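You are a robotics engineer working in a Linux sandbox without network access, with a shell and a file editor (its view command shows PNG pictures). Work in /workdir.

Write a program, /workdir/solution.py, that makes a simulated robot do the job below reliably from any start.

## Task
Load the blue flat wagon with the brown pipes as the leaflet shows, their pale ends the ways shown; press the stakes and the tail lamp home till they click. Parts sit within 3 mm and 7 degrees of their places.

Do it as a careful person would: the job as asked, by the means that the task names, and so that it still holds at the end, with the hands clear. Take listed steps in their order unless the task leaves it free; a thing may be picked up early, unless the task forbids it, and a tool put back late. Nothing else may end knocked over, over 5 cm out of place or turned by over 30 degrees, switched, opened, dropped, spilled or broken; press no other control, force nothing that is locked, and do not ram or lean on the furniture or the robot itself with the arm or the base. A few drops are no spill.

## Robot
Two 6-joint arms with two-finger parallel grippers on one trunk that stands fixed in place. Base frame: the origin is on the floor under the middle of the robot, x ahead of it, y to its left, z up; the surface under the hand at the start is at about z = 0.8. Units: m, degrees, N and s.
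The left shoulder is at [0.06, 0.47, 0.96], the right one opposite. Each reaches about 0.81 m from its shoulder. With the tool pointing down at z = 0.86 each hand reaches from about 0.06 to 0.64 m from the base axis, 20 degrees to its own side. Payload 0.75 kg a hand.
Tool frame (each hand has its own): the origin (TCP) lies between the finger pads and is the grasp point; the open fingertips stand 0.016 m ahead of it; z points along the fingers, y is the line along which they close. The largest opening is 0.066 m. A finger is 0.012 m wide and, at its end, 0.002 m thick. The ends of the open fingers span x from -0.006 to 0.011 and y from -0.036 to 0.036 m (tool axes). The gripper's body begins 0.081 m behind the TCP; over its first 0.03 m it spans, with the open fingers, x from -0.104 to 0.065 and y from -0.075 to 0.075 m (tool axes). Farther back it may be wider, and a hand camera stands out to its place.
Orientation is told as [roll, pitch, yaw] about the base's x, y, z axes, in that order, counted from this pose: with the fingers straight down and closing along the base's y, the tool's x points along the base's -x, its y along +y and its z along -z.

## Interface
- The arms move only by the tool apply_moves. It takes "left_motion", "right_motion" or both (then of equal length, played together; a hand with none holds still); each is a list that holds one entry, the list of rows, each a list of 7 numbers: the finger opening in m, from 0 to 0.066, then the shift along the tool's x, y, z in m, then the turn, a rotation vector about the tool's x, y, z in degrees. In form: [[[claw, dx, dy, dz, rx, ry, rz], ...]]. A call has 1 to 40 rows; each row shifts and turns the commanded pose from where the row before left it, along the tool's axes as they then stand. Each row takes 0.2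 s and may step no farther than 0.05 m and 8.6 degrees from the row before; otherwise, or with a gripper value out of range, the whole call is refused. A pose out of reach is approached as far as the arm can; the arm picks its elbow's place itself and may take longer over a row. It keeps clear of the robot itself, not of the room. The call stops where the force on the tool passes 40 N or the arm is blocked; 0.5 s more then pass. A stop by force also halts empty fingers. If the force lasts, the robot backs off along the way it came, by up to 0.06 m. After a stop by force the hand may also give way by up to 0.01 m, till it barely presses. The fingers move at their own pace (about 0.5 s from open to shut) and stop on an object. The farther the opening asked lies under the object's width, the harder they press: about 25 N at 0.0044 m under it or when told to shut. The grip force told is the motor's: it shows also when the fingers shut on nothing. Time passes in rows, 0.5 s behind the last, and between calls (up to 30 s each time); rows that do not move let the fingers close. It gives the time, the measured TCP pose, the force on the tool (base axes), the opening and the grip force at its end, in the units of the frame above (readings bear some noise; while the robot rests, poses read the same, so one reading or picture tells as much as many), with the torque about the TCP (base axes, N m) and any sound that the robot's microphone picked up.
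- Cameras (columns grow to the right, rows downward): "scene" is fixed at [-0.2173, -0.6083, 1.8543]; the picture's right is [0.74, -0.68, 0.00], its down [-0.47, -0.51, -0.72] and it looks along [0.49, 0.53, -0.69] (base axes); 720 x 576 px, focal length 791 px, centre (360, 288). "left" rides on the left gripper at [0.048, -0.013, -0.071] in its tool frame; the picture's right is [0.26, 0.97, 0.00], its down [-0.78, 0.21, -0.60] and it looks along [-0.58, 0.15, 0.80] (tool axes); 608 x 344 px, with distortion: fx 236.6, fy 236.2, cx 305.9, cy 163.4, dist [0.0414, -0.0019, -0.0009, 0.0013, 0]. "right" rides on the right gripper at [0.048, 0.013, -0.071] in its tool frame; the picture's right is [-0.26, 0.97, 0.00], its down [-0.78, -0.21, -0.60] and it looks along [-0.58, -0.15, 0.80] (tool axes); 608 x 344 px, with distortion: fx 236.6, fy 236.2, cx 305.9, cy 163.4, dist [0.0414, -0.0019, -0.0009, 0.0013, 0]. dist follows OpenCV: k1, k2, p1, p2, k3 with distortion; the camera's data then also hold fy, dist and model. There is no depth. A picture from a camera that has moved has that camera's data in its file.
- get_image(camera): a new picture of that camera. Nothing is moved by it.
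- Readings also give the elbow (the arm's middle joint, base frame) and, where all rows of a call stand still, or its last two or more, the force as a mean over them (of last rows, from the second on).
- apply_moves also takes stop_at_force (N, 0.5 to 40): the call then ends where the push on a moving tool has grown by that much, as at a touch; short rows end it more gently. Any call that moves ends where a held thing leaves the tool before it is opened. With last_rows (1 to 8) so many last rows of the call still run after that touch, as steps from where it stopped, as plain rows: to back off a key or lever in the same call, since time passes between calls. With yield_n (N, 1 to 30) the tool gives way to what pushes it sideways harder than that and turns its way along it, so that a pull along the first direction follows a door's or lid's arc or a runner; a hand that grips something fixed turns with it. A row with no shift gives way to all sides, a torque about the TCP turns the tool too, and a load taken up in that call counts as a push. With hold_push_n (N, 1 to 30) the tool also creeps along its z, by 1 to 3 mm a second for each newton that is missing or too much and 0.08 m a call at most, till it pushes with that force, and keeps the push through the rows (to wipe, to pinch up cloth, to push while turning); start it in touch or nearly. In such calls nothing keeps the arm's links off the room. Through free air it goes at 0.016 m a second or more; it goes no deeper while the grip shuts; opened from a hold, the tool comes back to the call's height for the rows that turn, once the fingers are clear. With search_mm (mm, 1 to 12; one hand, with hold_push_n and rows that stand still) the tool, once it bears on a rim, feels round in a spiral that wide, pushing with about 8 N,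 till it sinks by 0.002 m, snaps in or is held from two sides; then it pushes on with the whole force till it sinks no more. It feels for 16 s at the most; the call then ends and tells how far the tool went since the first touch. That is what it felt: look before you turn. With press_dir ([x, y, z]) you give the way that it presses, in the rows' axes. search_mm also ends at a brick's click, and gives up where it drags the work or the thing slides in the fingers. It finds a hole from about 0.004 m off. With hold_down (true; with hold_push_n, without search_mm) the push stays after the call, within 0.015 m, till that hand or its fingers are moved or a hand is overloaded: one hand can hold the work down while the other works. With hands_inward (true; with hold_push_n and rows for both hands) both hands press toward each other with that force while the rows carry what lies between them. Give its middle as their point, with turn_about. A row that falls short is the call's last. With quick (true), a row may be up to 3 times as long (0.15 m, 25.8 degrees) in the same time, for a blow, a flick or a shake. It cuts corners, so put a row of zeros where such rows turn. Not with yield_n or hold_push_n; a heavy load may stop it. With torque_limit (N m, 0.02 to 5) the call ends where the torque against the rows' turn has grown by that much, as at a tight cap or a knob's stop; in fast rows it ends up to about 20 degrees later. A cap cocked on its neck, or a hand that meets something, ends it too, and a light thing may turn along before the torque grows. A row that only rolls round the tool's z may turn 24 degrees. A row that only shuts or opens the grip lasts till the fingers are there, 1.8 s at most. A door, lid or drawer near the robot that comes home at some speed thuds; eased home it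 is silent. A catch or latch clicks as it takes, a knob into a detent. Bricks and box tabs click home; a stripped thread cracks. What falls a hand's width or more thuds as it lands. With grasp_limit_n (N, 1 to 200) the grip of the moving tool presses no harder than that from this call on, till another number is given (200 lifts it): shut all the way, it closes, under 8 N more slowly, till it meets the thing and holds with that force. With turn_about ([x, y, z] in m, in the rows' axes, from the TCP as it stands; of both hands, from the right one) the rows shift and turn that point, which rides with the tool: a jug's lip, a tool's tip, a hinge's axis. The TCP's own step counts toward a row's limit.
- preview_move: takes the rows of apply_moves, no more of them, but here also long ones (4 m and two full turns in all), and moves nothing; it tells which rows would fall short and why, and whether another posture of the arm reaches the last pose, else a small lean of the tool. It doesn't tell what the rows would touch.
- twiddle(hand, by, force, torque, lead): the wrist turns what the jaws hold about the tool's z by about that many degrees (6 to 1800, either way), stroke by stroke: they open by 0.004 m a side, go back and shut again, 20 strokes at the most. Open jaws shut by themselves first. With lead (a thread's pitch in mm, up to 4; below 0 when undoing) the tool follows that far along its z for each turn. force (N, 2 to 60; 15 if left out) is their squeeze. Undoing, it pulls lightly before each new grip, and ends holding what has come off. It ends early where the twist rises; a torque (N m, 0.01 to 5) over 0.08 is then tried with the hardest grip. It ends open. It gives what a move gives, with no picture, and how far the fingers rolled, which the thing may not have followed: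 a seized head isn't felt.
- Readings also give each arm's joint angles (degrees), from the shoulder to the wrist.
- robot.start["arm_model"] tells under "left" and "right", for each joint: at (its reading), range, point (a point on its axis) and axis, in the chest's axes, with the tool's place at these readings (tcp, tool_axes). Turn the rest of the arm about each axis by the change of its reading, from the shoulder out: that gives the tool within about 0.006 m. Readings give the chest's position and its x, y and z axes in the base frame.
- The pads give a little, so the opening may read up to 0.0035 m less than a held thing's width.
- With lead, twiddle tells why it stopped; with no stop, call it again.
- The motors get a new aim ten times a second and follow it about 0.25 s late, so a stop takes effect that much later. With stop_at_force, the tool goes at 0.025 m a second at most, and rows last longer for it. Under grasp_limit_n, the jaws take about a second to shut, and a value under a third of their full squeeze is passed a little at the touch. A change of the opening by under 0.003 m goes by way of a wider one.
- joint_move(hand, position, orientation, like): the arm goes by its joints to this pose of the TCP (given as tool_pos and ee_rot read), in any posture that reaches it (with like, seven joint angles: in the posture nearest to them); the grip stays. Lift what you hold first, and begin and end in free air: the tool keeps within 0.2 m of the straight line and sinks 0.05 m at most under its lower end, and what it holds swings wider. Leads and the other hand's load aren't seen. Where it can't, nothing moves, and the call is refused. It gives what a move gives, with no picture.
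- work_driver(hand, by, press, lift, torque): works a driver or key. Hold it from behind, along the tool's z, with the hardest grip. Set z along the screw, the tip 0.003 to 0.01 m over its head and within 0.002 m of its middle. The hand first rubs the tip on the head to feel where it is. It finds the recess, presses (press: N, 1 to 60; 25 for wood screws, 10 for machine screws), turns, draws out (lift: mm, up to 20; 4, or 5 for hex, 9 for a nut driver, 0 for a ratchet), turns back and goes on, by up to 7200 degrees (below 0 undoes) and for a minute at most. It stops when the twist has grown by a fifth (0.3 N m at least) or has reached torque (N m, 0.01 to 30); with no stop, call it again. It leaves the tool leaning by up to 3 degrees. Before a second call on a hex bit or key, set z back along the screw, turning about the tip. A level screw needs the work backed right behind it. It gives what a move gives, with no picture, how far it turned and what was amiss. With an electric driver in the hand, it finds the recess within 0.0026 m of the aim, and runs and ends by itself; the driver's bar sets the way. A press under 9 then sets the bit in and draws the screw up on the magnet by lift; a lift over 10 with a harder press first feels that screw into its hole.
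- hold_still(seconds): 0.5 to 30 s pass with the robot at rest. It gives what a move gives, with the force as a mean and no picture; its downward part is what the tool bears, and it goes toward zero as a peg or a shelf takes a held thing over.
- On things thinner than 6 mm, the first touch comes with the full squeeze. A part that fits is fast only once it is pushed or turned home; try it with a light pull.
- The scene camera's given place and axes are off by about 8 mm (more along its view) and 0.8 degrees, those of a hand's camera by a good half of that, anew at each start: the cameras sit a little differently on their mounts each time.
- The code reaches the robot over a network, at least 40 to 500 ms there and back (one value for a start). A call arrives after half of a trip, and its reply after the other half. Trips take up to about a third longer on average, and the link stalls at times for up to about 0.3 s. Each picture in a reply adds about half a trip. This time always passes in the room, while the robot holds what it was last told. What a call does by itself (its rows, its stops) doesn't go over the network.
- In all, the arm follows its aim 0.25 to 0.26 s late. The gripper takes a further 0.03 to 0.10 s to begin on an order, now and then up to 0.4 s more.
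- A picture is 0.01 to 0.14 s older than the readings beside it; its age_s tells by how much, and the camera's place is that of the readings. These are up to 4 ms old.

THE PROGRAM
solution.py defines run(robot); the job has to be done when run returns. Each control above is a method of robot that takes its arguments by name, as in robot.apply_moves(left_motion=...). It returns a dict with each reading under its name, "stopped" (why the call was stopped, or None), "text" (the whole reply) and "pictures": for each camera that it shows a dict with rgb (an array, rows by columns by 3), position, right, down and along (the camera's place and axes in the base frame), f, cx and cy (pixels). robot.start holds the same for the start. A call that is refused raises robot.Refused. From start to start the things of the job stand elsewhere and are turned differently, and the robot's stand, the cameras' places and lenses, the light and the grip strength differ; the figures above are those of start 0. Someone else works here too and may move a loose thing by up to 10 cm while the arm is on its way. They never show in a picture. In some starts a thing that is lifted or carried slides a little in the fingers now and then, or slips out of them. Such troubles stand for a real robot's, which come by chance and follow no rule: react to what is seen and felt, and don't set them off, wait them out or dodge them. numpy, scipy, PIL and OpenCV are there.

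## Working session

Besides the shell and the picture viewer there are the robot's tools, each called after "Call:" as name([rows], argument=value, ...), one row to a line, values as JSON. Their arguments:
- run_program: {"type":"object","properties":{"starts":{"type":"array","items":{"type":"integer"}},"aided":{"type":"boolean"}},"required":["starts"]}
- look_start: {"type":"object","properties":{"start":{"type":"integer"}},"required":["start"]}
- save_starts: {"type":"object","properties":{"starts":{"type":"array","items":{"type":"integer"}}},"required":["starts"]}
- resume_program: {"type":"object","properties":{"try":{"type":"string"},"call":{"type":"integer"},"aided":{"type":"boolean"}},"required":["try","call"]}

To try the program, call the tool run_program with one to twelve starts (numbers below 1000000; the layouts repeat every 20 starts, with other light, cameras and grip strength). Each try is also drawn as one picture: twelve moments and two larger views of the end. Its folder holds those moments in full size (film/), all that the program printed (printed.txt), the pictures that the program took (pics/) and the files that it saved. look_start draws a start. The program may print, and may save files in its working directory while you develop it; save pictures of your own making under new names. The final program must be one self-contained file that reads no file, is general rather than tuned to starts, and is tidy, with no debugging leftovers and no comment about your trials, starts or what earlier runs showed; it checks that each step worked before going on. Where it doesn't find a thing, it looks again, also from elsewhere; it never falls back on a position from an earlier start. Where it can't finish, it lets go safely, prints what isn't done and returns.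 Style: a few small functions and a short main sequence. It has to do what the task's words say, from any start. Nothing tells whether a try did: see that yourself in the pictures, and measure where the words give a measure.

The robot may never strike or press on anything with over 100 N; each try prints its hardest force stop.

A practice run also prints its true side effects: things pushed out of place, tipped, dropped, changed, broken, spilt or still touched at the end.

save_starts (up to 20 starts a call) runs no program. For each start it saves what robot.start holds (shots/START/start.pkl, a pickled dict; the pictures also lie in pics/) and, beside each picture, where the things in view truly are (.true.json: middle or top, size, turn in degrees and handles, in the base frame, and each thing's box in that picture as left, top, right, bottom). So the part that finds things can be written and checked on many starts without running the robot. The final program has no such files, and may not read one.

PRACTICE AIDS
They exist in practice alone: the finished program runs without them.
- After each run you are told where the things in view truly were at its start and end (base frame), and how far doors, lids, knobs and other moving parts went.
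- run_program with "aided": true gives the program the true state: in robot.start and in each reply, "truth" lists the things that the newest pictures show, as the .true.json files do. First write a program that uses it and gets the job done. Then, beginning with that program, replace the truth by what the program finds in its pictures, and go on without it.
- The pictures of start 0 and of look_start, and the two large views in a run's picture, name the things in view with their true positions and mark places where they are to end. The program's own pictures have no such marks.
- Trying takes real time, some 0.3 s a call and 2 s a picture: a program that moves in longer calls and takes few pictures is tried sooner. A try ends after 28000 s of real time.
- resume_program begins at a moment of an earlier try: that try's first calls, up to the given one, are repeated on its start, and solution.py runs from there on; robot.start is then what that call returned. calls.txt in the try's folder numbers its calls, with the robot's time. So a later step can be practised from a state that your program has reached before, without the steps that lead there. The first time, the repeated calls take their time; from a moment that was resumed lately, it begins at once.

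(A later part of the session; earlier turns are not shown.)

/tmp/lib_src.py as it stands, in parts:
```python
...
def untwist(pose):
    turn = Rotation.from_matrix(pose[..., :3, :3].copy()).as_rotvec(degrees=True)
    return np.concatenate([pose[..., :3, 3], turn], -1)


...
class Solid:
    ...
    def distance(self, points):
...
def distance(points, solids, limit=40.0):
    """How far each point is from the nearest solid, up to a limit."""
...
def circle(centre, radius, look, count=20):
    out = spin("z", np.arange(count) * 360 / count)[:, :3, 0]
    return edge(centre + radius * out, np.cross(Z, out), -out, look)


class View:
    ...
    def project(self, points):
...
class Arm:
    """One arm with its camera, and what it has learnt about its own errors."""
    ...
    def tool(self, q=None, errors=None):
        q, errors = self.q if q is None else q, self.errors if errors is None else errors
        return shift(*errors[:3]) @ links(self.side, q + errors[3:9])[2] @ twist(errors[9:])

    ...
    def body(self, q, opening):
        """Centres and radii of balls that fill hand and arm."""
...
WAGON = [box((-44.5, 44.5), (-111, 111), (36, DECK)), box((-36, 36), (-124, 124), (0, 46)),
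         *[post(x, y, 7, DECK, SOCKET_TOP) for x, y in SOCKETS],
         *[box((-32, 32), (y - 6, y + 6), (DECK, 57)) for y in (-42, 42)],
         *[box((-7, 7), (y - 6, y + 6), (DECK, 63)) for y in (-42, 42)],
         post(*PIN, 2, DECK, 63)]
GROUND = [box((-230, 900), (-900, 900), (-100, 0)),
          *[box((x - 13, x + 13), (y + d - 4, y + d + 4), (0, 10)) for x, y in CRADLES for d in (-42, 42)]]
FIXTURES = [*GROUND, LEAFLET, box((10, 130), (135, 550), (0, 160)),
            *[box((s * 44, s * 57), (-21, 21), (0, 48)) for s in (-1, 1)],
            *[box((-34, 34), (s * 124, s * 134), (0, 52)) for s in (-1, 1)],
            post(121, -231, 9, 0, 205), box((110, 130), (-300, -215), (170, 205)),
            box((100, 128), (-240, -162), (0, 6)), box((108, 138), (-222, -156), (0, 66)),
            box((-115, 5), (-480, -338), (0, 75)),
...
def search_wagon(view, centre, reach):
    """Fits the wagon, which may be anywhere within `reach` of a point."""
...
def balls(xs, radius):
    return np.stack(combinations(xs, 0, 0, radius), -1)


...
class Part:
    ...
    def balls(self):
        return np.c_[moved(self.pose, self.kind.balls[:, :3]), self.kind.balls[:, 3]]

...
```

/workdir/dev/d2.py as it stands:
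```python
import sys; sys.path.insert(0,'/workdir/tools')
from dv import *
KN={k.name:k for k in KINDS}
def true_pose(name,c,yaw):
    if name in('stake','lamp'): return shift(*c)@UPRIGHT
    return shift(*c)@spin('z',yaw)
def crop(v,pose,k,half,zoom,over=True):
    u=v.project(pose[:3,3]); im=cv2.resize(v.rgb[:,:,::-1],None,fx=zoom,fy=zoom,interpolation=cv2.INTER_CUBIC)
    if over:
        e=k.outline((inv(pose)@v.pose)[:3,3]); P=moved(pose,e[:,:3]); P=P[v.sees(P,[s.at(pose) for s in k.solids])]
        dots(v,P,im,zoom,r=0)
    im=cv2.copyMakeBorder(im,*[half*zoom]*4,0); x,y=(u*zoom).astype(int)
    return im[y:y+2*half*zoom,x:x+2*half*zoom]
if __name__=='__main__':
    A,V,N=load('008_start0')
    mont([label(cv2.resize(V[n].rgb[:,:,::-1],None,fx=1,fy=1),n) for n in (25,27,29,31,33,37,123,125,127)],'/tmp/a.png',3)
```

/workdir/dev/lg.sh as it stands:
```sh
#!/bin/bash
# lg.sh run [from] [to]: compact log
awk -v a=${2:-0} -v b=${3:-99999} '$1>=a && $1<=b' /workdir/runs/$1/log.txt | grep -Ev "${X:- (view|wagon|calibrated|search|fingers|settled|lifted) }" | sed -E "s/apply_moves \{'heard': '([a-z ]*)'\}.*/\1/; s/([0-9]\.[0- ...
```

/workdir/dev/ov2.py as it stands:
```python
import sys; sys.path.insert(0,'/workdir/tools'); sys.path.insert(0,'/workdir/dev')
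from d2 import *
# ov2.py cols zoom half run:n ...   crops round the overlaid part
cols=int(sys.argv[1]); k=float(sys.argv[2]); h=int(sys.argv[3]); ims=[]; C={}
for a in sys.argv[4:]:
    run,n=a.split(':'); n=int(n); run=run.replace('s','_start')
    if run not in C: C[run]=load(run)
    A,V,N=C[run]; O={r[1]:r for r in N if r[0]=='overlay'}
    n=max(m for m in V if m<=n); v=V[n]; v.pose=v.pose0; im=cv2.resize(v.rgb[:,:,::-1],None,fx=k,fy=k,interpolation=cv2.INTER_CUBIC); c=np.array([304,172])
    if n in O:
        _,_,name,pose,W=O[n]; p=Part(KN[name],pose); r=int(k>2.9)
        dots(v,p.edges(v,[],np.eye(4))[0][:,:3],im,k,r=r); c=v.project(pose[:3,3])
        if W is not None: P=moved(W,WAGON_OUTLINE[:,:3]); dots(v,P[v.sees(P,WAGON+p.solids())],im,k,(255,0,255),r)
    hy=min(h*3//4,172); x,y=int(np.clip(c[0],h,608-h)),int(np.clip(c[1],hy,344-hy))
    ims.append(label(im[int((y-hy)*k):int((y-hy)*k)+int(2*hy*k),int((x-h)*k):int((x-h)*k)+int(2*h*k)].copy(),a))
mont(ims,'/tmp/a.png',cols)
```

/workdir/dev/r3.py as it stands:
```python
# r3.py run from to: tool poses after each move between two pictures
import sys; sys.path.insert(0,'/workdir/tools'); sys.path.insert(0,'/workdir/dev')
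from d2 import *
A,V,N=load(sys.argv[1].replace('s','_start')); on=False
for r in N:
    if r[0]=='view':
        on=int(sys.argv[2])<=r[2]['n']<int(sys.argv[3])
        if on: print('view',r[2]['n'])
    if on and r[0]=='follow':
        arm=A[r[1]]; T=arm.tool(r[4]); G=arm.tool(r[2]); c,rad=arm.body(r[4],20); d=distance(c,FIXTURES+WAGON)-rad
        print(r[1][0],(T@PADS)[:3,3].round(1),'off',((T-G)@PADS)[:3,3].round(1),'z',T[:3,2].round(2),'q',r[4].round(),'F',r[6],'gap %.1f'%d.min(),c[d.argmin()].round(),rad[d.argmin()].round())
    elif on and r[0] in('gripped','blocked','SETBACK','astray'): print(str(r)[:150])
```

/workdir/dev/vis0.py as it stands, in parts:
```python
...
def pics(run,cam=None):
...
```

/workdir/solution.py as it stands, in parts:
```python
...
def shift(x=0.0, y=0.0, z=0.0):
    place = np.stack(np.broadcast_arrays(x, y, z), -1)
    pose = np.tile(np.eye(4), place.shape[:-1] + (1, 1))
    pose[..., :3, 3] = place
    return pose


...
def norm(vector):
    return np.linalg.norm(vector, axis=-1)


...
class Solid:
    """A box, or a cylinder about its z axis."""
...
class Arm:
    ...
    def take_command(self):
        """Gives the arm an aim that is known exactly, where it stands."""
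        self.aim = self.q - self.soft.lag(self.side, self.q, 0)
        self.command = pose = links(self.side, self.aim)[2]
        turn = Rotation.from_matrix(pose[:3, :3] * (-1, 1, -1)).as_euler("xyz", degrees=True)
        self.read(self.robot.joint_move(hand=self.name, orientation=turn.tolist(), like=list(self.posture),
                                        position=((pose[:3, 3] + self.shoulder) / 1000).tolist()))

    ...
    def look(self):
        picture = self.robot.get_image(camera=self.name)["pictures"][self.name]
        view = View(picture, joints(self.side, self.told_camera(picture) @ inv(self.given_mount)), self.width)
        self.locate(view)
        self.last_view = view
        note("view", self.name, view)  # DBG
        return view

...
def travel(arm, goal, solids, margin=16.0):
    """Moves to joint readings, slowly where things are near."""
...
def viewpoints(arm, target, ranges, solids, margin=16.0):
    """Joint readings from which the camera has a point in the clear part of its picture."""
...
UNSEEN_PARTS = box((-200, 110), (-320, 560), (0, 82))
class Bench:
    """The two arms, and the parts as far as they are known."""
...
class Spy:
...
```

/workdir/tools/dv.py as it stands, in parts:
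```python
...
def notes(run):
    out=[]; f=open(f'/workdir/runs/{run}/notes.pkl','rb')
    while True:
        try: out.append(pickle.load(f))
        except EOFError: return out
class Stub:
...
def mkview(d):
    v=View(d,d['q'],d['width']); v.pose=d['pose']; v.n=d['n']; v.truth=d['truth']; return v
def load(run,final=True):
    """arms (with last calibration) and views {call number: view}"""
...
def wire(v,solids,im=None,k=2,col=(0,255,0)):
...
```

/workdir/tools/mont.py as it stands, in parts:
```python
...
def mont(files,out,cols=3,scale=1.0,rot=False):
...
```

```bash
cd /workdir; cat > dev/w1.py <<'E'
import sys; sys.path.insert(0,'/workdir/tools'); sys.path.insert(0,'/workdir/dev')
from d2 import *
A,V,N=load(sys.argv[1].replace('s','_start'))
for n,v in V.items():
    if int(sys.argv[2])<=n<=int(sys.argv[3]):
        u=v.project(np.array([0,0,51.]))
        if not(40<u[0]<570 and 0<u[1]<300): continue
        f=search_wagon(v,(0,0),24)
        if f: print(n,v.arm,untwist(f.pose),round(f.support),round(f.share,2))
E
python dev/w1.py 036s133 55 245; python dev/r3.py 036s133 62 72 | cut -c1-130; python dev/r3.py 036s133 172 180| cut -c1-130
```

```text
62 left [-0.24 -0.26  0.6   0.13  0.29 -0.11] 145 0.51
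74 left [-0.12  0.13  0.35 -0.03 -0.27  0.15] 249 0.6
76 left [-0.19 -0.33  0.43 -0.3  -0.25  0.12] 166 0.58
78 left [ 0.09  0.32 -0.01  0.11 -0.36  0.2 ] 275 0.65
80 left [-0.68  0.26  0.06  0.06 -0.11  0.19] 159 0.59
85 left [-0.4   0.75  0.45  0.04 -0.22  0.18] 224 0.6
97 left [-0.14  1.23  0.26  0.15 -0.22  0.15] 189 0.4
113 left [-0.37  0.06  0.26 -0.23 -0.43  0.18] 178 0.65
115 left [-0.93  3.68 -3.89  3.86 -0.4  -0.43] 117 0.42
117 left [-0.31  0.42 -0.    0.08 -0.31  0.16] 282 0.66
119 left [-0.96  0.35  0.15  0.05  0.06  0.12] 145 0.58
137 left [ 0.29 -0.24  0.47 -0.31 -0.43  0.57] 170 0.64
139 left [-0.46  3.8  -4.32  4.13 -0.4  -0.01] 112 0.41
141 left [ 0.69  0.13  0.11  0.02 -0.34  0.56] 293 0.66
143 left [-0.15  0.08 -0.03  0.07 -0.03  0.57] 153 0.57
150 left [-0.15  0.13  0.48 -0.01  0.14  0.45] 200 0.5
160 left [ 7.1  -5.27  3.78 -4.67 -4.67 -1.96] 173 0.66
162 left [ 3.47  2.66 -6.41  3.8  -2.03 -3.23] 96 0.36
164 left [ 7.6  -7.59 -0.18 -6.61 -4.66 -2.37] 130 0.44
166 left [ 7.25 -5.03  4.02 -4.5  -4.65 -1.99] 294 0.66
181 left [10.36 -0.06 -0.2   0.11 -7.92  1.12] 175 0.65
183 left [ 9.43  2.48 -3.35  2.69 -6.96  0.84] 117 0.42
185 left [10.42  0.18 -0.07  0.04 -7.74  1.11] 291 0.64
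187 left [10.09  0.31 -0.06  0.14 -7.91  1.09] 165 0.58
210 left [ 19.07   3.68   4.1    1.08 -17.13   4.1 ] 216 0.56
212 left [ 17.46   4.49   2.6    2.15 -15.33   4.13] 134 0.48
214 left [ 18.37   3.78   3.9    1.13 -16.95   4.03] 159 0.57
216 left [ 18.67   3.79   3.97   1.01 -16.8    4.08] 290 0.63
219 left [ 17.85   4.67   4.47   1.22 -16.93   3.84] 189 0.55
230 left [ 18.86   4.2    4.08   1.18 -17.29   4.13] 224 0.63
232 left [ 18.59   4.16   3.96   1.14 -17.29   4.1 ] 216 0.63
239 left [ 17.25  -0.68   4.16  -0.43 -17.28  -0.92] 242 0.63
view 62
l [96.8 27.2 54.4] off [ 2.1 -1.1  4.1] z [ 0.39 -0.29 -0.87] q [ 31.  54.  44.   2.  53. -94.] F [-3.9  3.2  0.6] gap -2.0 [-242.
l [107.1  18.6  28.1] off [ 0.7 -1.2  4.6] z [ 0.39 -0.28 -0.87] q [ 31.  60.  36.   2.  55. -93.] F [-8.4  5.2  2.1] gap -2.0 [-2
l [108.3  17.3  28.3] off [ 1.3 -2.   6.1] z [ 0.39 -0.29 -0.87] q [ 31.  61.  34.   2.  55. -93.] F [ 1.4 -0.7  1.4] gap -2.0 [-2
l [109.   20.1  27.8] off [ 2.6 -0.3  6.9] z [ 0.39 -0.29 -0.87] q [ 31.  60.  36.   3.  54. -94.] F [ 9.  -7.2  2.6] gap -2.0 [-2
l [108.9  20.5  27.5] off [3.6 0.5 7.8] z [ 0.39 -0.29 -0.87] q [ 31.  60.  36.   2.  54. -93.] F [-5.1  2.7  5.6] gap -2.0 [-230.
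l [109.4  20.5  28.2] off [5.  1.1 9.8] z [ 0.4  -0.29 -0.87] q [ 31.  60.  37.   2.  53. -93.] F [ 6.3 -2.4  5.3] gap -2.0 [-232.
('blocked', array([-2.39, -1.15, -6.07]), array([ 6.3, -2.4,  5.3]))
l [109.   20.5  29. ] off [-0.4  0.   0.8] z [ 0.4  -0.28 -0.87] q [ 31.  60.  37.   2.  53. -93.] F [-5.7  2.9 -0.3] gap -2.0 [-2
l [97.5 29.5 57.1] off [ 0.9  0.6 -1.4] z [ 0.41 -0.29 -0.87] q [ 31.  52.  46.   2.  51. -94.] F [ 8.4 -5.4 -1. ] gap -2.0 [-244.
('SETBACK', 'the fingers did not get the pipe')
l [ 41.3  29.5 123.6] off [ 0.   0.4 -5.2] z [ 0.43  0.14 -0.89] q [  41.   52.   33.  -24.   80. -103.] F [-0.2  1.1 -1.4] gap -2
view 172
l [100.8  22.   57. ] off [-0.3 -2.   7.6] z [ 0.44 -0.28 -0.85] q [  32.   53.   46.   -0.   49. -109.] F [-6.2  4.1  3.6] gap -2
l [119.8  23.4  27.4] off [5.6 7.9 4.2] z [ 0.44 -0.27 -0.86] q [  31.   61.   36.    0.   52. -110.] F [-7.2  4.9  2.9] gap -2.0 
l [120.2  21.6  24.7] off [5.3 6.4 2.8] z [ 0.44 -0.27 -0.86] q [  31.   62.   35.   -0.   52. -109.] F [-3.3  3.3  1.1] gap -2.0 
('blocked', array([-5.32, -6.44, -2.77]), array([-3.3,  3.3,  1.1]))
l [120.   21.5  25.6] off [-0.2 -0.1  0.9] z [ 0.44 -0.27 -0.86] q [  31.   62.   35.   -1.   52. -109.] F [-2.8  1.1  0. ] gap -2
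l [106.8  31.   53.5] off [ 0.6  0.9 -0.8] z [ 0.44 -0.26 -0.86] q [  31.   54.   45.   -1.   50. -109.] F [ 9.5 -5.7  0. ] gap -2
('SETBACK', 'the fingers did not get the pipe')
l [ 35.2  33.1 126.5] off [-0.2  0.6 -0.3] z [ 0.51  0.04 -0.86] q [  41.   41.   56.  -25.   63. -118.] F [ 6.9 -5.6 -1. ] gap -2
```

```bash
cd /workdir; cat dev/r3.py; cat > dev/g1.py <<'E'
import sys; sys.path.insert(0,'/workdir/tools'); sys.path.insert(0,'/workdir/dev')
from d2 import *
A,V,N=load(sys.argv[1].replace('s','_start')); on=False; op=float(sys.argv[4])
for r in N:
    if r[0]=='view': on=int(sys.argv[2])<=r[2]['n']<=int(sys.argv[3])
    if on and r[0]=='follow':
        a=A[r[1]]
        for lab,q in (('want',r[2]),('got',r[4])):
            c,rad=a.body(q,op); S=[s for s in FIXTURES+WAGON if s not in GROUND]
            g=np.array([distance(c,[s])-rad for s in S]); i,j=np.unravel_index(g.argmin(),g.shape)
            print(lab,a.tool(q)[:3,3],round(g.min(),1),'solid',S[i].pose[:3,3],'ball',a.balls[j] if j<len(a.balls) else j,c[j],end=' | ')
        print()
E
python dev/g1.py 036s133 62 62 27.6 | head -6;  python dev/g1.py 036s133 150 150 29.9 | head -5
```

```text
# r3.py run from to: tool poses after each move between two pictures
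import sys; sys.path.insert(0,'/workdir/tools'); sys.path.insert(0,'/workdir/dev')
from d2 import *
A,V,N=load(sys.argv[1].replace('s','_start')); on=False
for r in N:
    if r[0]=='view':
        on=int(sys.argv[2])<=r[2]['n']<int(sys.argv[3])
        if on: print('view',r[2]['n'])
    if on and r[0]=='follow':
        arm=A[r[1]]; T=arm.tool(r[4]); G=arm.tool(r[2]); c,rad=arm.body(r[4],20); d=distance(c,FIXTURES+WAGON)-rad
        print(r[1][0],(T@PADS)[:3,3].round(1),'off',((T-G)@PADS)[:3,3].round(1),'z',T[:3,2].round(2),'q',r[4].round(),'F',r[6],'gap %.1f'%d.min(),c[d.argmin()].round(),rad[d.argmin()].round())
    elif on and r[0] in('gripped','blocked','SETBACK','astray'): print(str(r)[:150])
want [89.85 27.51 57.51] -2.0 solid [-17.27 342.   127.  ] ball 93 [-241.7   234.39  273.08] | got [91.84 26.46 61.56] -2.0 solid [-17.27 342.   127.  ] ball 93 [-241.89  234.7   273.79] | 
want [101.57  19.02  30.66] -2.0 solid [-17.27 342.   127.  ] ball 93 [-230.44  226.93  238.36] | got [102.22  17.91  35.24] -2.0 solid [-17.27 342.   127.  ] ball 93 [-231.3   227.3   241.22] | 
want [102.15  18.6   29.34] -2.0 solid [-17.27 342.   127.  ] ball 93 [-229.9   226.58  236.35] | got [103.38  16.63  35.44] -2.0 solid [-17.27 342.   127.  ] ball 93 [-230.29  226.51  237.28] | 
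want [101.5   19.62  28.09] -2.0 solid [-17.27 342.   127.  ] ball 93 [-230.37  227.17  238.57] | got [104.02  19.4   34.94] -2.0 solid [-17.27 342.   127.  ] ball 93 [-230.54  228.21  240.67] | 
want [100.52  19.25  26.84] -2.6 solid [38.  42.  57.2] ball [-15.68 -13.86 -60.     9.86  -1.  ] [48.18 34.35 67.38] | got [104.02  19.8   34.64] -2.0 solid [-17.27 342.   127.  ] ball 93 [-230.49  228.18  240.46] | 
want [99.55 18.67 25.59] -3.7 solid [38.  42.  57.2] ball [-15.68 -13.86 -60.     9.86  -1.  ] [47.21 33.77 66.13] | got [104.38  19.8   35.31] -2.0 solid [-17.27 342.   127.  ] ball 93 [-231.69  228.42  243.92] | 
want [94.59 22.91 55.65] -2.0 solid [-17.27 342.   127.  ] ball 93 [-243.91  230.89  273.27] | got [94.98 22.81 55.89] -2.0 solid [-17.27 342.   127.  ] ball 93 [-243.31  230.5   271.69] | 
want [107.77  14.73  29.39] -2.0 solid [-17.27 342.   127.  ] ball 93 [-231.9   223.46  236.61] | got [109.38  18.15  29.56] -2.0 solid [-17.27 342.   127.  ] ball 93 [-231.7   224.98  238.59] | 
want [108.42  14.33  28.1 ] -2.0 solid [-17.27 342.   127.  ] ball 93 [-231.33  223.11  234.46] | got [108.75  14.96  27.96] -2.0 solid [-17.27 342.   127.  ] ball 93 [-231.36  223.35  234.96] | 
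want [108.53  14.46  27.76] -2.0 solid [-17.27 342.   127.  ] ball 93 [-231.17  223.17  234.1 ] | got [108.71  14.06  29.37] -2.0 solid [-17.27 342.   127.  ] ball 93 [-230.99  223.09  233.45] | 
want [95.92 22.52 58.07] -2.0 solid [-17.27 342.   127.  ] ball 93 [-243.42  230.89  272.35] | got [98.59 20.52 64.44] -2.0 solid [-17.27 342.   127.  ] ball 93 [-244.1   230.93  273.66] | 
```

```bash
cd /workdir; cat > dev/g2.py <<'E'
import sys; sys.path.insert(0,'/workdir/tools'); sys.path.insert(0,'/workdir/dev')
from d2 import *
# gaps between upper hand and wagon at grips / blocks
import glob
for d in sorted(sum([glob.glob('runs/%s_start*'%p) for p in sys.argv[1:]],[])):
    run=d.split('/')[1]
    try: N=notes(run)
    except Exception: continue
    s=int(run.split('start')[1]); A={h:Arm(Stub(s),h) for h in('left','right')}; last=None; n=0; op=0
    for r in N:
        if r[0]=='calibrated': A[r[1]].errors=r[2]
        if r[0]=='view': n=r[2]['n']
        if r[0]=='follow': last=r
        if r[0]=='plan': kind=r[1]; op={'pipe':29,'saddle':22,'stake':20,'lamp':25}[kind]
        if r[0] in('gripped','blocked') and last:
            a=A[last[1]]; c,rad=a.body(last[4],op); g=(distance(c,WAGON+FIXTURES[15:19],90.)-rad)[:len(a.balls)]; z=a.balls[:,2]
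            G=[g[z>-15].min(),g[(z<=-15)&(z>-45)].min(),g[(z<=-45)&(z>-70)].min(),g[z<=-70].min()]
            if min(G[1:])<7 or r[0]=='blocked': print(run,n,kind,last[1],r[0],np.round(G,1),np.round(r[1],1),np.round(r[3],1) if r[0]=='gripped' else '')
E
python dev/g2.py 02[0-9] 03[0-9] 2>&1 | cut -c1-130 | tail -60; grep -h " p\(lan\|inch\) " runs/*_start113/log.txt | head -5 | cut -c1-170
```

```text
026_start93 454 pipe left gripped [10.4  4.9 17.5 28.3] 21.0 [ 4.1 -9.3 -0.1]
026_start94 61 saddle left blocked [20.7  6.1  5.8  7.5] 4.9 
026_start94 85 saddle left gripped [24.1  3.   1.1  2.3] 13.3 [-4.9  6.3 -0.1]
026_start94 358 pipe left gripped [71.9 52.3 38.1  3. ] 21.1 [-6.5  8.4  1.6]
026_start99 60 saddle left blocked [11.9  3.1  1.9  5.3] 7.3 
026_start99 84 saddle left gripped [11.7  1.9  3.1 14.7] 13.0 [ 5.9 -4.7  0.1]
026_start99 392 pipe left gripped [70.9 51.3 37.5  4.7] 20.9 [ 3.  -5.2 -0.5]
028_start100 61 saddle left blocked [10.2  0.1  8.6 14. ] 4.2 
028_start100 91 saddle right blocked [ 2.1  2.1 17.6 45.2] 10.5 
028_start100 114 saddle left gripped [12.1  0.4  7.5 11.7] 0.0 [-5.1  3.9  0.6]
028_start100 140 saddle right blocked [ 2.1  3.6 18.1 46.5] 5.2 
028_start100 165 saddle left blocked [ 9.8 -0.4  9.9 15.6] 4.9 
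028_start100 190 saddle right gripped [ 2.1  4.3 18.1 46.5] 14.5 [-3.6 -3.  -0.2]
028_start100 211 saddle left gripped [14.  -0.6  6.6  3.7] 16.0 [ 4.2 -2.1  1.5]
028_start100 234 saddle left gripped [21.8  3.5  2.9  3.2] 13.9 [-4.3  2.8  0. ]
028_start101 61 saddle left gripped [17.1  1.2  4.3  4.4] 13.6 [-6.   3.8  1.5]
028_start101 430 lamp left blocked [84.4 81.7 80.1 51. ] 4.6 
028_start106 61 saddle right gripped [19.6  3.8  5.2 11.9] 0.0 [ 4.5  4.  -0.9]
028_start106 86 saddle right gripped [20.1  4.1  5.   8.8] 13.5 [6.4 3.5 1.2]
028_start107 64 saddle left gripped [11.5  3.5  1.9  9.8] 13.4 [-0.7  1.8  2.9]
028_start108 63 saddle left gripped [24.8  4.   0.8  1.8] 14.4 [ 0.1  0.  -0.3]
028_start108 82 saddle left gripped [ 7.7  2.5 10.7 31.4] 14.2 [ 0.4 -0.5  2.7]
028_start112 60 saddle right gripped [24.4  5.7  0.4  2.8] 14.6 [ 8.4  7.  -0.5]
028_start113 64 pipe left gripped [18.5  2.7  4.   2.9] 22.4 [-0.6  0.6 -0.5]
028_start113 374 pipe left gripped [13.6  4.4 14.9 14.1] 21.1 [ 2.6 -3.5 -0.1]
028_start114 61 saddle left blocked [20.2  5.6  5.5  8.8] 4.8 
028_start114 86 saddle left gripped [23.7  3.2  2.1  2.6] 13.6 [ 1.2 -1.2  0.4]
028_start114 373 pipe left blocked [71.6 52.1 39.3  9.5] 4.4 
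028_start114 396 pipe left gripped [63.  47.7 36.8  6.7] 21.0 [-4.   7.7  0.9]
030_start108 115 lamp right blocked [84.4 81.7 80.1 51. ] 4.2 
031_start120 61 saddle left blocked [12.5  1.   8.2 11.2] [-2.  -0.2 -4.3] 
031_start120 149 saddle left blocked [11.2  0.4  8.5 11.4] [-2.6 -0.3 -3.1] 
031_start120 188 saddle left gripped [16.6 -0.   5.6  3.2] 15.9 [-0.7 -0.4  0.9]
031_start120 215 saddle right gripped [ 0.2  4.6 19.4 46.9] 13.3 [ 0.3 -0.8 -0.5]
031_start120 237 saddle left gripped [10.6 -0.7  7.7  3.8] 14.8 [ 1.4 -0.7  1.5]
031_start120 261 saddle left gripped [15.5  0.6  1.4  8.1] 13.8 [ 0.2 -0.7 -0.6]
031_start125 61 lamp left gripped [12.7  6.3 15.2 28.7] 13.2 [-0.   0.9  0.4]
031_start128 65 saddle left gripped [23.3  2.5  0.9  2.4] 14.7 [ 0.6  0.6 -1.3]
031_start128 85 saddle left gripped [ 8.5  3.1  9.3 29.4] 14.1 [ 1.7 -0.7 -0.2]
031_start128 413 pipe left gripped [51.9 36.6 25.8  2.9] 21.0 [ 0.6  0.9 -0.9]
036_start126 60 saddle right gripped [21.1  4.5  1.6  6.3] 14.3 [ 0.2 -0.5  0.8]
036_start127 61 saddle left gripped [11.2  3.7  2.3 11.3] 13.6 [-1.5  0.5  1. ]
036_start129 60 saddle right gripped [ 3.6  3.3 17.2 46.9] 13.8 [0.2 1.1 0.8]
036_start129 282 pipe right gripped [11.7  6.5 14.  23. ] 21.3 [-0.3 -0.7 -0.9]
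036_start130 63 saddle left gripped [11.7  3.9  2.7 19.2] 13.8 [-0.7  1.5 -2.1]
036_start132 60 saddle right gripped [23.1  4.6  0.6  3. ] 15.5 [1.4 1.8 0.2]
036_start133 62 pipe left blocked [17.8  5.8  3.5  5.9] [-2.4 -1.2 -6.1] 
036_start133 103 pipe left blocked [20.7  5.3  2.7  4.5] [-1.2  0.8 -5.9] 
036_start133 126 pipe left blocked [23.4  6.6  2.1  4.3] [-1.3  2.2 -6. ] 
036_start133 150 pipe left gripped [25.3  9.5  1.1  2.6] 28.1 [ 0.1  0.1 -0.3]
036_start133 172 pipe left blocked [32.2 17.4  6.5  5.1] [-5.3 -6.4 -2.8] 
036_start133 194 pipe left gripped [29.2  8.2  3.1  1.4] 0.0 [ 2.6  0.7 -0.8]
036_start134 61 saddle left blocked [21.3  6.3  5.2  5.7] [-4.7 -1.7 -2.5] 
036_start134 88 saddle left gripped [24.3  3.6  2.2  3.8] 13.9 [-0.7 -0.6 -0.7]
036_start134 381 pipe left gripped [72.9 53.3 39.1  3.9] 21.1 [ 0.  -0.2  1.5]
036_start136 61 saddle left gripped [16.9  6.1  8.7 29.1] 12.8 [-0.2  0.2  0.1]
036_start139 63 saddle left blocked [10.6  2.3  3.   7.7] [-3. -3. -0.] 
036_start139 90 saddle left blocked [13.3  2.8  3.2 13.3] [-3.4 -2.1 -0.5] 
036_start139 116 saddle left blocked [16.8  4.4  5.8 11.1] [-5.3 -2.2 -0.8] 
036_start139 143 saddle left gripped [13.2  2.8  2.7  9.2] 13.5 [-0.9 -1.6 -0.9]
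58 137 pinch left 11.19 2.22 [74.80 -90.81 24.66 -14.77 14.70] 30.34 14.00 38.16
58 137 pinch right 12.14 6.70 [-70.83 -83.25 26.50 38.99 15.37] 26.95 20.49 8.56
58 137 plan pipe left 17.57 False [75.55 3.49 5.69] [92.42 -50.04 13.44] [-170.00 420.00 11.50] [0.24 -0.88 0.42]
82 220 plan saddle left 10.02 False [0.00 0.00 6.50] [-88.94 48.63 5.73] [-142.00 34.00 6.00] [-0.00 1.00 -0.00]
100 260 plan stake left 0.62 True [0.00 0.00 -0.00] [-142.10 138.23 39.16] [-38.00 -42.00 92.00] [-0.00 1.00 0.00]
```

```bash
cd /workdir; cat dev/mkres.py; cat build.sh; cat src/x_dev.py; sed -n 60,72p runs/036_start133/calls.txt | cut -c1-200; ls old/exp
```

```text
# mkres.py run call : constants that restore the arms' calibration, for resume experiments
import sys; sys.path.insert(0,'/workdir/tools'); sys.path.insert(0,'/workdir/dev')
from d2 import *
out={}
for run in sys.argv[1:]:
    A,V,N=load(run); s=int(run.split('start')[1])
    out[tuple(np.round(A['left'].mount[:3,3],3).tolist())]={h:dict(errors=A[h].errors.tolist(),mount=A[h].mount.tolist(),tint=board_tint([v for n,v in V.items() if v.arm==h and n<60]).tolist()) for h in A}
print('CAL =',list(out.values())[0])
print('''
def resumed(robot):
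    robot.start = dict(robot.start); pics = {}
    for name in ("left", "right"):
        r = robot.get_image(camera=name); pics.update(r["pictures"])
    robot.start.update(r); robot.start["pictures"] = pics
    bench = Bench(robot)
    for arm in bench.arms:
        for k, v in CAL[arm.name].items(): setattr(arm, k, np.array(v))
        arm.take_command(); arm.look()
    return bench
''')
#!/bin/bash
# build.sh [experiment]: dev build; build.sh final: strips DBG lines
cd /workdir/src
if [ "$1" = final ]; then cat [a-w]_*.py | grep -v '# DBG$' > ../solution.py; else cat [a-w]_*.py x_dev.py $1 > ../solution.py; fi
python -m py_compile ../solution.py && wc -l ../solution.py
# ---------------------------------------------------------------- development only
import pickle, time, traceback
NOTES = []
LOGFILE = None
CURRENT = {}
def fmt(x):
    if isinstance(x, (np.ndarray, list, tuple)) and np.asarray(x).dtype != object and np.asarray(x).dtype.kind in 'fi':
        return '[' + ' '.join('%.2f' % v for v in np.ravel(x)) + ']'
    return '%.2f' % x if isinstance(x, (float, np.floating)) else str(x)
def note(kind, *a):
    global LOGFILE
    if LOGFILE is None: LOGFILE = open('log.txt', 'w'); CURRENT['pkl'] = open('notes.pkl', 'wb')
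    rb = CURRENT.get('robot')
    if kind == 'view':
        v = a[1]; v.number = rb.n
        rec = (kind, a[0], dict(rgb=v.rgb, q=v.q, width=v.width, pose=v.pose, n=rb.n, truth=rb.truth, **v.lens)); a = (a[0], v.pose[:3, 3], v.pose[:3, 2])
    else: rec = (kind, *a)
    try: pickle.dump(rec, CURRENT['pkl']); CURRENT['pkl'].flush()
    except Exception: pass
    if kind not in ('mount', 'overlay') and (kind != 'follow' or a[-1]):
        LOGFILE.write('%d %.0f %s %s\n' % (rb.n if rb else 0, rb.t if rb else 0, kind, ' '.join(fmt(x) for x in a))); LOGFILE.flush()
class Spy:
    def __init__(self, robot):
        self.robot, self.start, self.Refused, self.n, self.t, self.truth = robot, robot.start, robot.Refused, 0, 0, robot.start.get('truth')
        CURRENT['robot'] = self
    def __getattr__(self, name):
        def call(**k):
            r = getattr(self.robot, name)(**k); self.n += 1; self.t = r.get('time', self.t); self.truth = r.get('truth', self.truth)
            odd = {key: v for key, v in r.items() if not key.startswith(('left', 'right', 'chest', 'stops so')) and key not in ('text', 'pictures', 'truth', 'time') and v}
            if odd: note('reply', name, odd, [l for l in r['text'].split('\n') if not l.startswith(('left_', 'right_', 'chest', 'time', 'left joints', 'right joints'))])
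            return r
        return call
60 189.2 s apply_moves
61 193.5 s apply_moves
62 193.9 s get_image
63 195.8 s apply_moves
64 199.3 s apply_moves
65 202.2 s apply_moves
66 203.5 s apply_moves
67 205.0 s apply_moves
68 206.6 s apply_moves
69 208.1 s apply_moves
70 209.2 s apply_moves
71 210.7 s apply_moves
72 213.7 s apply_moves
y_dig.py
y_odd.py
y_peek.py
y_press.py
y_res.py
y_s68.py
y_s69.py
y_s86.py
y_spiral.py
```

```bash
cd /workdir; cp solution.py old/solution_036_dev.py; cat old/exp/y_peek.py | tail -25 | cut -c1-200; python dev/mkres.py 036_start133 > src/y_c.py; cat >> src/y_c.py <<'E'

def run(robot):
    robot = Spy(robot)
    robot.start = dict(robot.start); pics = {}
    for name in ("left", "right"):
        r = robot.get_image(camera=name); pics.update(r["pictures"])
    robot.start.update(r); robot.start["pictures"] = pics
    bench = Bench(robot)
    for arm in bench.arms:
        for k, v in CAL[arm.name].items(): setattr(arm, k, np.array(v))
    L, R = bench.arms
    L.look(); R.take_command()
    robot.get_image(camera="scene")
    c, r = L.body(L.q, 27.6)
    solids = bench.solids() + [UNSEEN_PARTS] + [Solid(shift(*p), (k, k, k)) for p, k in zip(c, r)]
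    q, tilt = viewpoints(R, (55, 25, 55), (170, 210, 250), solids, 14)
    eyes = (R.tool(q) @ R.mount)[:, :3, 3]
    print(len(q), eyes.min(0), eyes.max(0))
    for want in ((60, -200, 120), (-60, -130, 130), (140, -150, 150)):
        k = norm(eyes - want).argmin()
        travel(R, q[k], solids, 10); R.look()
E
./build.sh y_c.py
```

```text
def run(robot):
    arm = 'left' if robot.start['left_width'] < 0.03 else 'right'; r = robot.start
    for k in range(6):
        tr = robot.get_image(camera='scene')['truth'] + robot.get_image(camera=arm)['truth']
        tcp = np.array(r[arm + '_tool_pos'])
        t = min((t for t in tr if 'saddle' in t['name']), key=lambda t: norm(np.array(t['centre']) - tcp))
        print(r['time'], r[arm + '_width'], tcp, t['centre'], t['yaw'], t['tilt'], t['foot_top_z'])
        if k == 0: r = robot.apply_moves(**{arm + '_motion': [[[0, 0, 0, -0.008, 0, 0, 0]] * 8]})
        else: r = robot.hold_still(seconds=3)
1975 ../solution.py
```

Call:
resume_program(try="036_start133", call=67)

```text
start 133: the program ran to its end; ended at 224 s after 11 calls; force stops 0; side effects: pw wagon is still touched; picture: runs/037_start133/film.png
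truly, at the start (base frame, m): brown pipe middle [0.38, -0.13, 0.83], turned -90.0 degrees; brown pipe middle [0.427, -0.13, 0.83], turned -90.0 degrees; wooden saddle middle [0.453, 0.143, 0.82], turned 67.0 degrees; wooden saddle middle [0.414, 0.08, 0.82], turned -90.0 degrees; brown pipe middle [0.474, -0.13, 0.83], turned -90.0 degrees; brown pipe middle [0.521, -0.13, 0.83], turned -90.0 degrees; wooden saddle middle [0.39, 0.017, 0.82], turned 99.0 degrees; wooden saddle middle [0.414, -0.016, 0.82], turned -90.0 degrees; brown pipe middle [0.635, 0.044, 0.825], turned 74.0 degrees; brown pipe middle [0.629, -0.153, 0.825], turned -35.0 degrees; yellow stake middle [0.4, 0.325, 0.854], turned -90.0 degrees; yellow stake middle [0.4, 0.279, 0.854], turned -90.0 degrees; yellow stake middle [0.4, 0.233, 0.854], turned -90.0 degrees; yellow stake middle [0.4, 0.187, 0.854], turned -90.0 degrees; red tail lamp middle [0.409, 0.423, 0.826], turned -15.0 degrees; blue flat wagon middle [0.542, 0.096, 0.855], turned -90.0 degrees
truly, at the end (base frame, m): brown pipe middle [0.38, -0.13, 0.83], turned -90.0 degrees; brown pipe middle [0.427, -0.13, 0.83], turned -90.0 degrees; wooden saddle middle [0.453, 0.143, 0.82], turned 67.0 degrees; wooden saddle middle [0.414, 0.08, 0.82], turned -90.0 degrees; brown pipe middle [0.474, -0.13, 0.83], turned -90.0 degrees; brown pipe middle [0.521, -0.13, 0.83], turned -90.0 degrees; wooden saddle middle [0.39, 0.017, 0.82], turned 99.0 degrees; wooden saddle middle [0.414, -0.016, 0.82], turned -90.0 degrees; brown pipe middle [0.635, 0.044, 0.825], turned 74.0 degrees; brown pipe middle [0.629, -0.153, 0.825], turned -35.0 degrees; yellow stake middle [0.4, 0.325, 0.854], turned -90.0 degrees; yellow stake middle [0.4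, 0.279, 0.854], turned -90.0 degrees; yellow stake middle [0.4, 0.233, 0.854], turned -90.0 degrees; yellow stake middle [0.4, 0.187, 0.854], turned -90.0 degrees; red tail lamp middle [0.409, 0.423, 0.826], turned -15.0 degrees; green locomotive middle [0.744, 0.131, 0.871], turned -90.0 degrees
truly, parts that move: blue flat wagon second wheelset turns from 0 (shut) to 360 (open) degrees: 0 at the start, 0 to 0 on the way, 0 at the end; signal arm turns from 0 (shut) to 45 (open) degrees: -0 at the start, -0 to -0 on the way, -0 at the end; green locomotive second wheelset turns from 0 (shut) to 360 (open) degrees: -0 at the start, -0 to -0 on the way, -0 at the end
21 [-142.0026884  -172.0026884   208.91536883] [ 55.          25.         275.73689821]
```

```bash
cd /workdir; cat > /tmp/v.py <<'E'
import sys; sys.path.insert(0,'/workdir/tools'); sys.path.insert(0,'/workdir/dev')
from d2 import *
A,_,_=load('036_start133'); N=notes('037_start133'); V=[(r[1],mkview(r[2])) for r in N if r[0]=='view']
L=A['left']; c,rad=L.body(V[0][1].q,27.6); ims=[]
for h,v in V[1:]:
    k=4; im=cv2.resize(v.rgb[:,:,::-1],None,fx=k,fy=k,interpolation=cv2.INTER_CUBIC); u=(v.project(np.array([65,25,60.]))*k).astype(int)
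    o=im.copy(); wire(v,WAGON,o,k,(255,0,255))
    for p,r in zip(c[:100],rad):
        d=norm(p-v.pose[:3,3]); cv2.circle(o,tuple((v.project(p)*k).astype(int).tolist()),int(r/d*236*k),(0,255,0),1)
    y=max(u[1]-260,0); x=max(u[0]-330,0)
    g=lambda i:(255*(i[y:y+460,x:x+660]/255.)**.6).astype(np.uint8)
    ims+=[g(im),g(o)]; print(v.pose[:3,3])
mont(ims,'/tmp/a.png',2)
E
python /tmp/v.py
```

```text
[  55.33 -168.3   213.13]
[ -42.09 -145.39  205.43]
[  55.07 -170.6   208.33]
```

View /tmp/a.png

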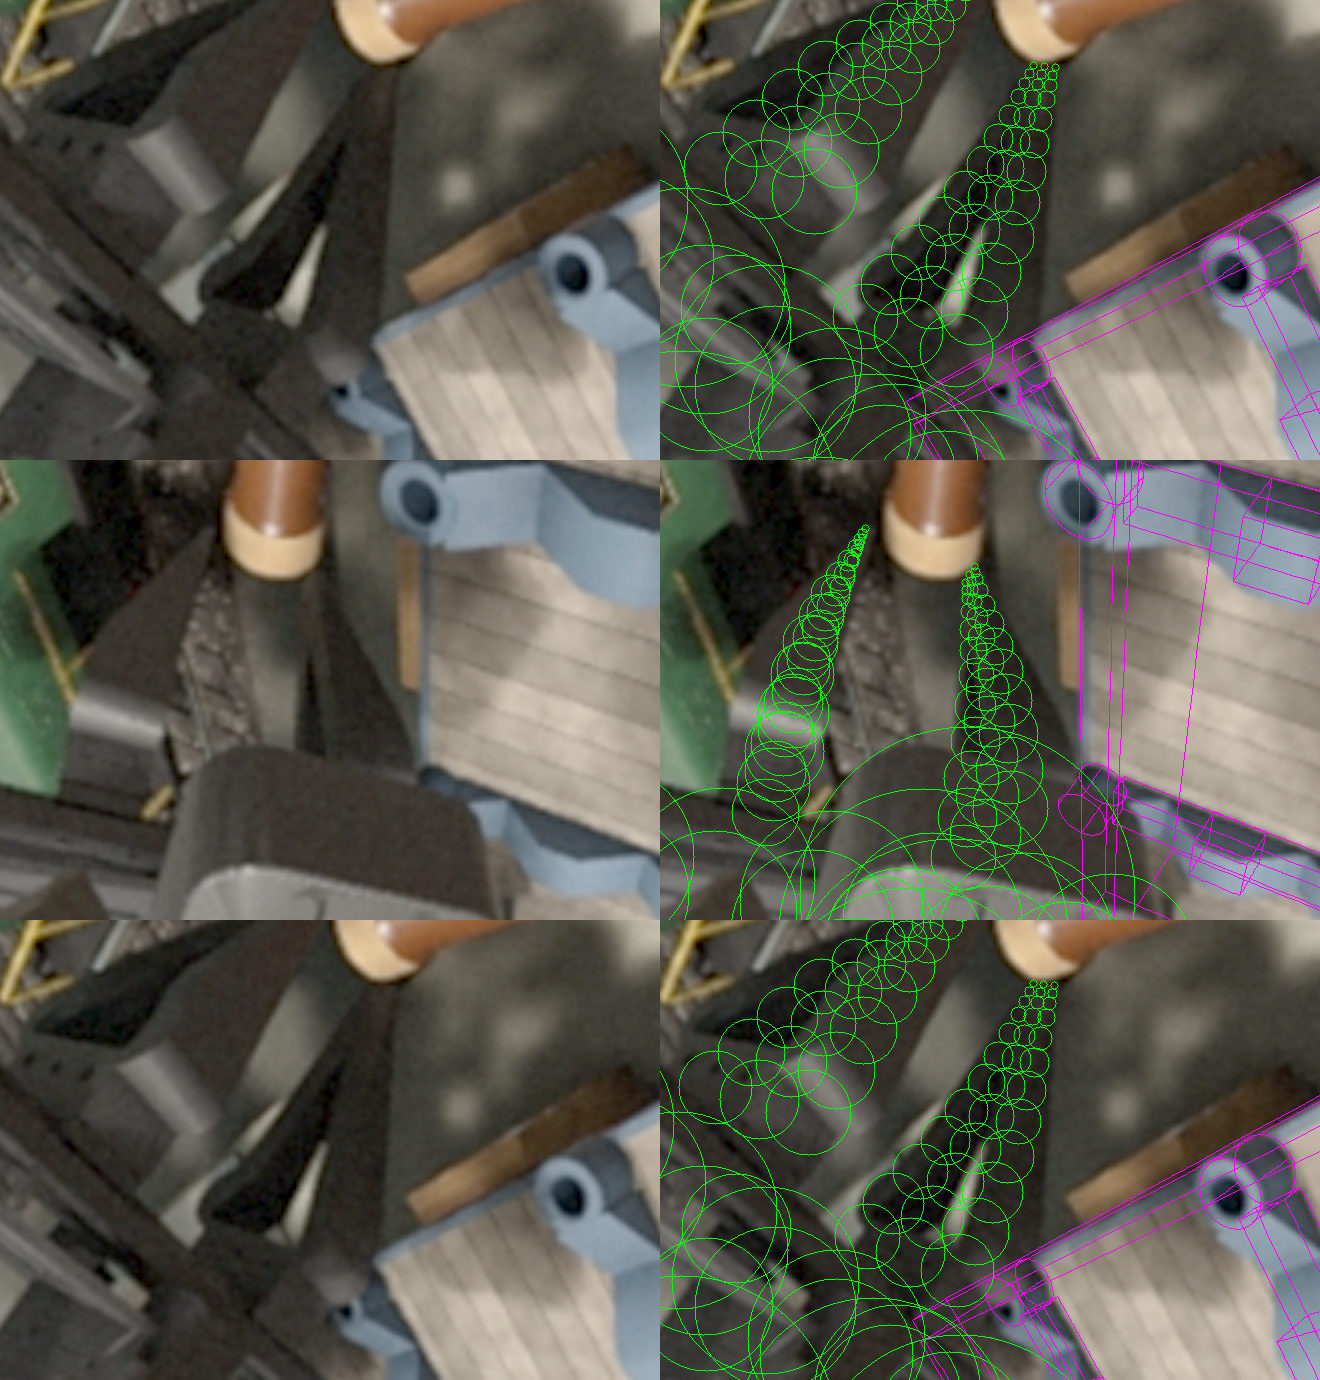

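```bash
cd /workdir; cat runs/036_start136/printed.txt; X=" (view|wagon|calibrated|search|fingers|settled|lifted|inhand|local|lower|before|slide) " W=135 dev/lg.sh 036_start136 | grep -v " stake " | head -90
```

```text
Setback: the left arm was stopped (stopped in row 3 (left hand): the held thing left the tool; the commanded pose is now the measured one).
Not finished: no saddle can be brought to its place. Still to go on the wagon: saddle, pipe, pipe, lamp.
902 343 92
56 found pipe [-21.37 -225.23 15.84] [0 -1 .01] 0 .88 .7 .91
56 found pipe [-67.97 -225.37 16.07] [0 -1 -0] 0 .85 .67 .94
56 found pipe [72.85 -225.41 16.03] [0 -1 -.01] 0 .85 .67 1
56 found pipe [-115.14 -225.53 16.07] [0 -1 0] 0 .85 .68 1
56 found pipe [25.76 -225.3 16.12] [0 -1 -0] 0 .84 .68 1
56 found pipe [-162.34 -225.33 16.32] [0 -1 .01] 0 .82 .64 1
56 found saddle [-88.23 59.05 6.01] [-.69 .72 0] .06 .92 .67 1
56 found saddle [64.59 9.49 6.16] [-.32 .95 0] .09 .92 .67 .98
56 propped saddle [-.01 .11 .14 4.28 .13 .01] 8.47 8.47
56 found saddle [-138.05 -73.46 6.27] [-.99 .12 -0] 4.67 .88 .66 1
56 propped saddle [.03 -.02 .79 -1.84 -1.37 .07] 4.53 3.93
56 found saddle [-161.03 -26.07 6.4] [-.98 .18 0] .21 .83 .59 1
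56 found lamp [-161.13 334.42 13.02] [0 -0 1] 0 1.04 .59 1
56 plan saddle left 9.24 False [.57 0 6.48] [-88.23 59.05 6.01] [-156 500 6] [-0 1 -0]
59 spot 0 222
67 gripped 12.8 2 [-.16 .16 .07] [-2.1 1.3 2.2]
67 way out [-6.36 10.86 0 -0 -0 -9.99] .64 3.79 [8.86 9.2 8.57 13.35 18 18] [6.45 11.24 16.46 16.46 16.46 17.83]
76 inspect left saddle [-.52 .1 .59] [-.24 .14 -.15] .73 .89
76 pinch left 17.59 .68 [-42.65 -53.86 -.83 -7.64 16.49] 20.73 17.5 -7.02
76 pinch right 45.86 20.17 [-40.5 92.46 -6.29 -41.98 18.59] 19.74 16.07 21.13
76 plan saddle left 22.69 False [-41.11 -1.42 8.4] [64.59 9.49 6.16] [-142 20 6] [.3 -.95 -.02]
78 spot 0 222
81 first [1.2 .02 -.02] .67 .47
91 reply apply_moves {'stopped': 'stopped in row 3 (left hand): the held thing left the tool; the commanded pose is now the measured on
95 SETBACK the left arm was stopped (stopped in row 3 (left hand): the held thing left the tool; the commanded pose is now the measured
104 rolls [119.98 23.7 37.86 119.97] [.69 .41 .47 .68]
104 found saddle [60.38 22.55 6.08] [-.18 .98 -0] .24 .91 .69 .89
104 pinch left 1000.51 .01 [-43.37 93.23 .04 13.17 13.85] 19.97 7.36 8.99
104 pinch right 1000.01 .01 [-29.97 93.13 -.58 -68.14 20.74] 19.99 7.46 9.11
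104 plan saddle left 1001.78 True [-.31 0 3.49] [60.38 22.55 6.08] [0 42 110.7] [-0 1 -0]
108 route 2 .12
112 gripped 6.6 1 [.7 -.46 -.57] [-.1 -.8 5.6]
120 reply snap
131 gripped 6.6 1 [.13 -.19 .05] [.6 -1.7 3.7]
140 reply snap
151 gripped 6.6 1 [.71 .02 .27] [-.5 -.8 4.1]
159 reply snap
170 gripped 6.6 1 [-.3 -.02 .04] [.5 -.1 4.2]
178 reply snap
181 plan pipe left 3.51 True [-1.37 0 3.76] [-162.34 -225.33 16.32] [19 0 67.6] [-0 1 -0]
192 gripped 20.9 4 [-.36 -1.86 4.41] [0 .3 .3]
206 inspect left pipe [-.74 -.3 .11] [.02 0 .31] .73 .86
206 plan pipe left 3.07 True [-66 0 -0] [-115.14 -225.53 16.07] [-19 0 67.6] [-0 1 -0]
215 gripped 20.5 2 [.31 .77 -1.64] [-1.8 2.3 1.9]
227 inspect left pipe [.44 -.25 .26] [.15 0 .31] .73 1
227 plan saddle left 3.39 True [-1.68 0 6.28] [-161.03 -26.07 6.4] [0 -42 84.1] [-0 1 -0]
235 gripped 12.8 1 [.41 -1.66 -.09] [-.7 1.3 -.8]
247 inspect left saddle [.9 -.44 -.42] [-0 .27 -.21] .63 .57
247 plan saddle left 2.82 True [0 0 6.5] [-156.52 500.1 6.59] [0 42 84.1] [-0 1 -0]
256 gripped 12.8 1 [1.17 -.43 .53] [.5 -.3 1.7]
269 inspect left saddle [.47 .08 -.63] [-0 .22 -.08] .63 .83
269 plan pipe right 4.51 True [-66 0 -0] [-67.97 -225.37 16.07] [19 0 94.2] [0 1 0]
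277 gripped 20.9 1 [.61 .41 -.47] [-1.5 1 2.3]
296 inspect left pipe [-.43 1.6 -.16] [.26 -0 .05] .76 .58
296 plan pipe right 3.44 True [-0 0 0] [-21.37 -225.23 15.84] [-19 0 94.2] [-0 1 -0]
307 gripped 20.9 3 [-.12 .53 -1] [-4.1 -3.3 2.3]
321 inspect left pipe [.22 .33 .41] [-.59 -0 .05] .73 .87
321 plan saddle left 3.5 True [-1.68 0 6.28] [-138.05 -73.46 6.27] [0 -42 110.7] [-0 1 -0]
330 gripped 13 2 [.07 -.1 .17] [1.2 -4.3 -.3]
342 inspect left saddle [-0 .64 -.19] [-0 .08 -.35] .57 .6
342 pinch left 1000.01 .01 [42.22 107.89 -.45 -7.3 11.97] 19.98 -7.3 9.05
342 pinch right 1000.01 .01 [-30.61 93.2 -.37 -59.5 20.52] 19.98 7.39 9.01
342 plan saddle left 1001.28 True [-.31 0 3.49] [60.38 22.55 6.08] [0 42 110.7] [-0 1 -0]
```

```bash
cd /workdir; python dev/r3.py 036s136 81 100 | cut -c1-120; X="zzz" W=170 dev/lg.sh 036_start136 81 96; python dev/ov2.py 3 2 110 036s136:81 036s136:84 036s136:104
```

```text
view 81
l [ 53.9   1.2 102.3] off [ 0.8  1.  -1.5] z [ 0.21  0.24 -0.95] q [ 48.  53.  33. -19.  95. -86.] F [ 7.7 -8.7  0.6] ga
view 83
l [ 78.8 -24.4  46.2] off [ 1.1  1.  -0.2] z [ 0.07 -0.12 -0.99] q [ 41.  57.  35.   2.  80. -12.] F [ 8.5 -7.1 -0.2] ga
l [ 79.7 -28.3  18.9] off [-0.   0.7  2.7] z [ 0.07 -0.12 -0.99] q [ 41.  59.  36.   2.  77. -12.] F [-4.4  5.1  3.1] ga
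l [ 81.5 -30.1  17.5] off [ 1.6 -1.   2.8] z [ 0.07 -0.12 -0.99] q [ 41.  59.  35.   2.  77. -12.] F [0.5 0.6 0. ] gap -
l [ 81.5 -28.4  16.6] off [2.4 0.3 3.2] z [ 0.08 -0.12 -0.99] q [ 41.  59.  36.   2.  76. -12.] F [ 9.2 -8.2  0.5] gap -
l [ 81.7 -28.2  14.4] off [3.4 0.8 1.9] z [ 0.08 -0.12 -0.99] q [ 41.  59.  37.   2.  75. -12.] F [ 2.6 -0.6  2.9] gap -
l [ 81.3 -27.7  14.7] off [4.  1.8 2.1] z [ 0.07 -0.12 -0.99] q [ 41.  59.  37.   2.  76. -11.] F [-3.4  4.8  1.6] gap -
l [ 76.5 -28.3  11.8] off [-0.8 -0.1  0. ] z [ 0.06 -0.11 -0.99] q [ 41.  59.  37.   2.  77. -11.] F [-4.   3.2 -1.1] ga
l [ 78.8 -20.1  41. ] off [-1.  -0.3 -3.4] z [ 0.06 -0.1  -0.99] q [ 41.  57.  36.   2.  80. -11.] F [ 1.7 -1.4 -2.1] ga
('SETBACK', 'the left arm was stopped (stopped in row 3 (left hand): the held thing left the tool; the commanded pose is
l [ 69.5  26.3 135.6] off [ 0.   0.2 -2.2] z [ 0.21  0.2  -0.96] q [  45.   47.   37.  -18.   93. -100.] F [ 5.6 -4.9  1
view 98
l [ 56.6 -72.7 133. ] off [-1.5 -0.3 -3.3] z [ 0.37 -0.05 -0.93] q [  51.   48.   38.  -15.   77. -141.] F [-2.1  2.  -0
81 view left [32.24 19.42 169.62] [.51 -.46 -.73]
81 first [1.2 .02 -.02] .67 .47
83 view left [57.91 21.84 193.78] [-.11 -.31 -.95]
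83 before saddle [.64 -.17 .21] .68 .98
91 reply apply_moves {'stopped': 'stopped in row 3 (left hand): the held thing left the tool; the commanded pose is now the measured one', 'stopped in row 3 (left hand)':
95 SETBACK the left arm was stopped (stopped in row 3 (left hand): the held thing left the tool; the commanded pose is now the measured one)
```

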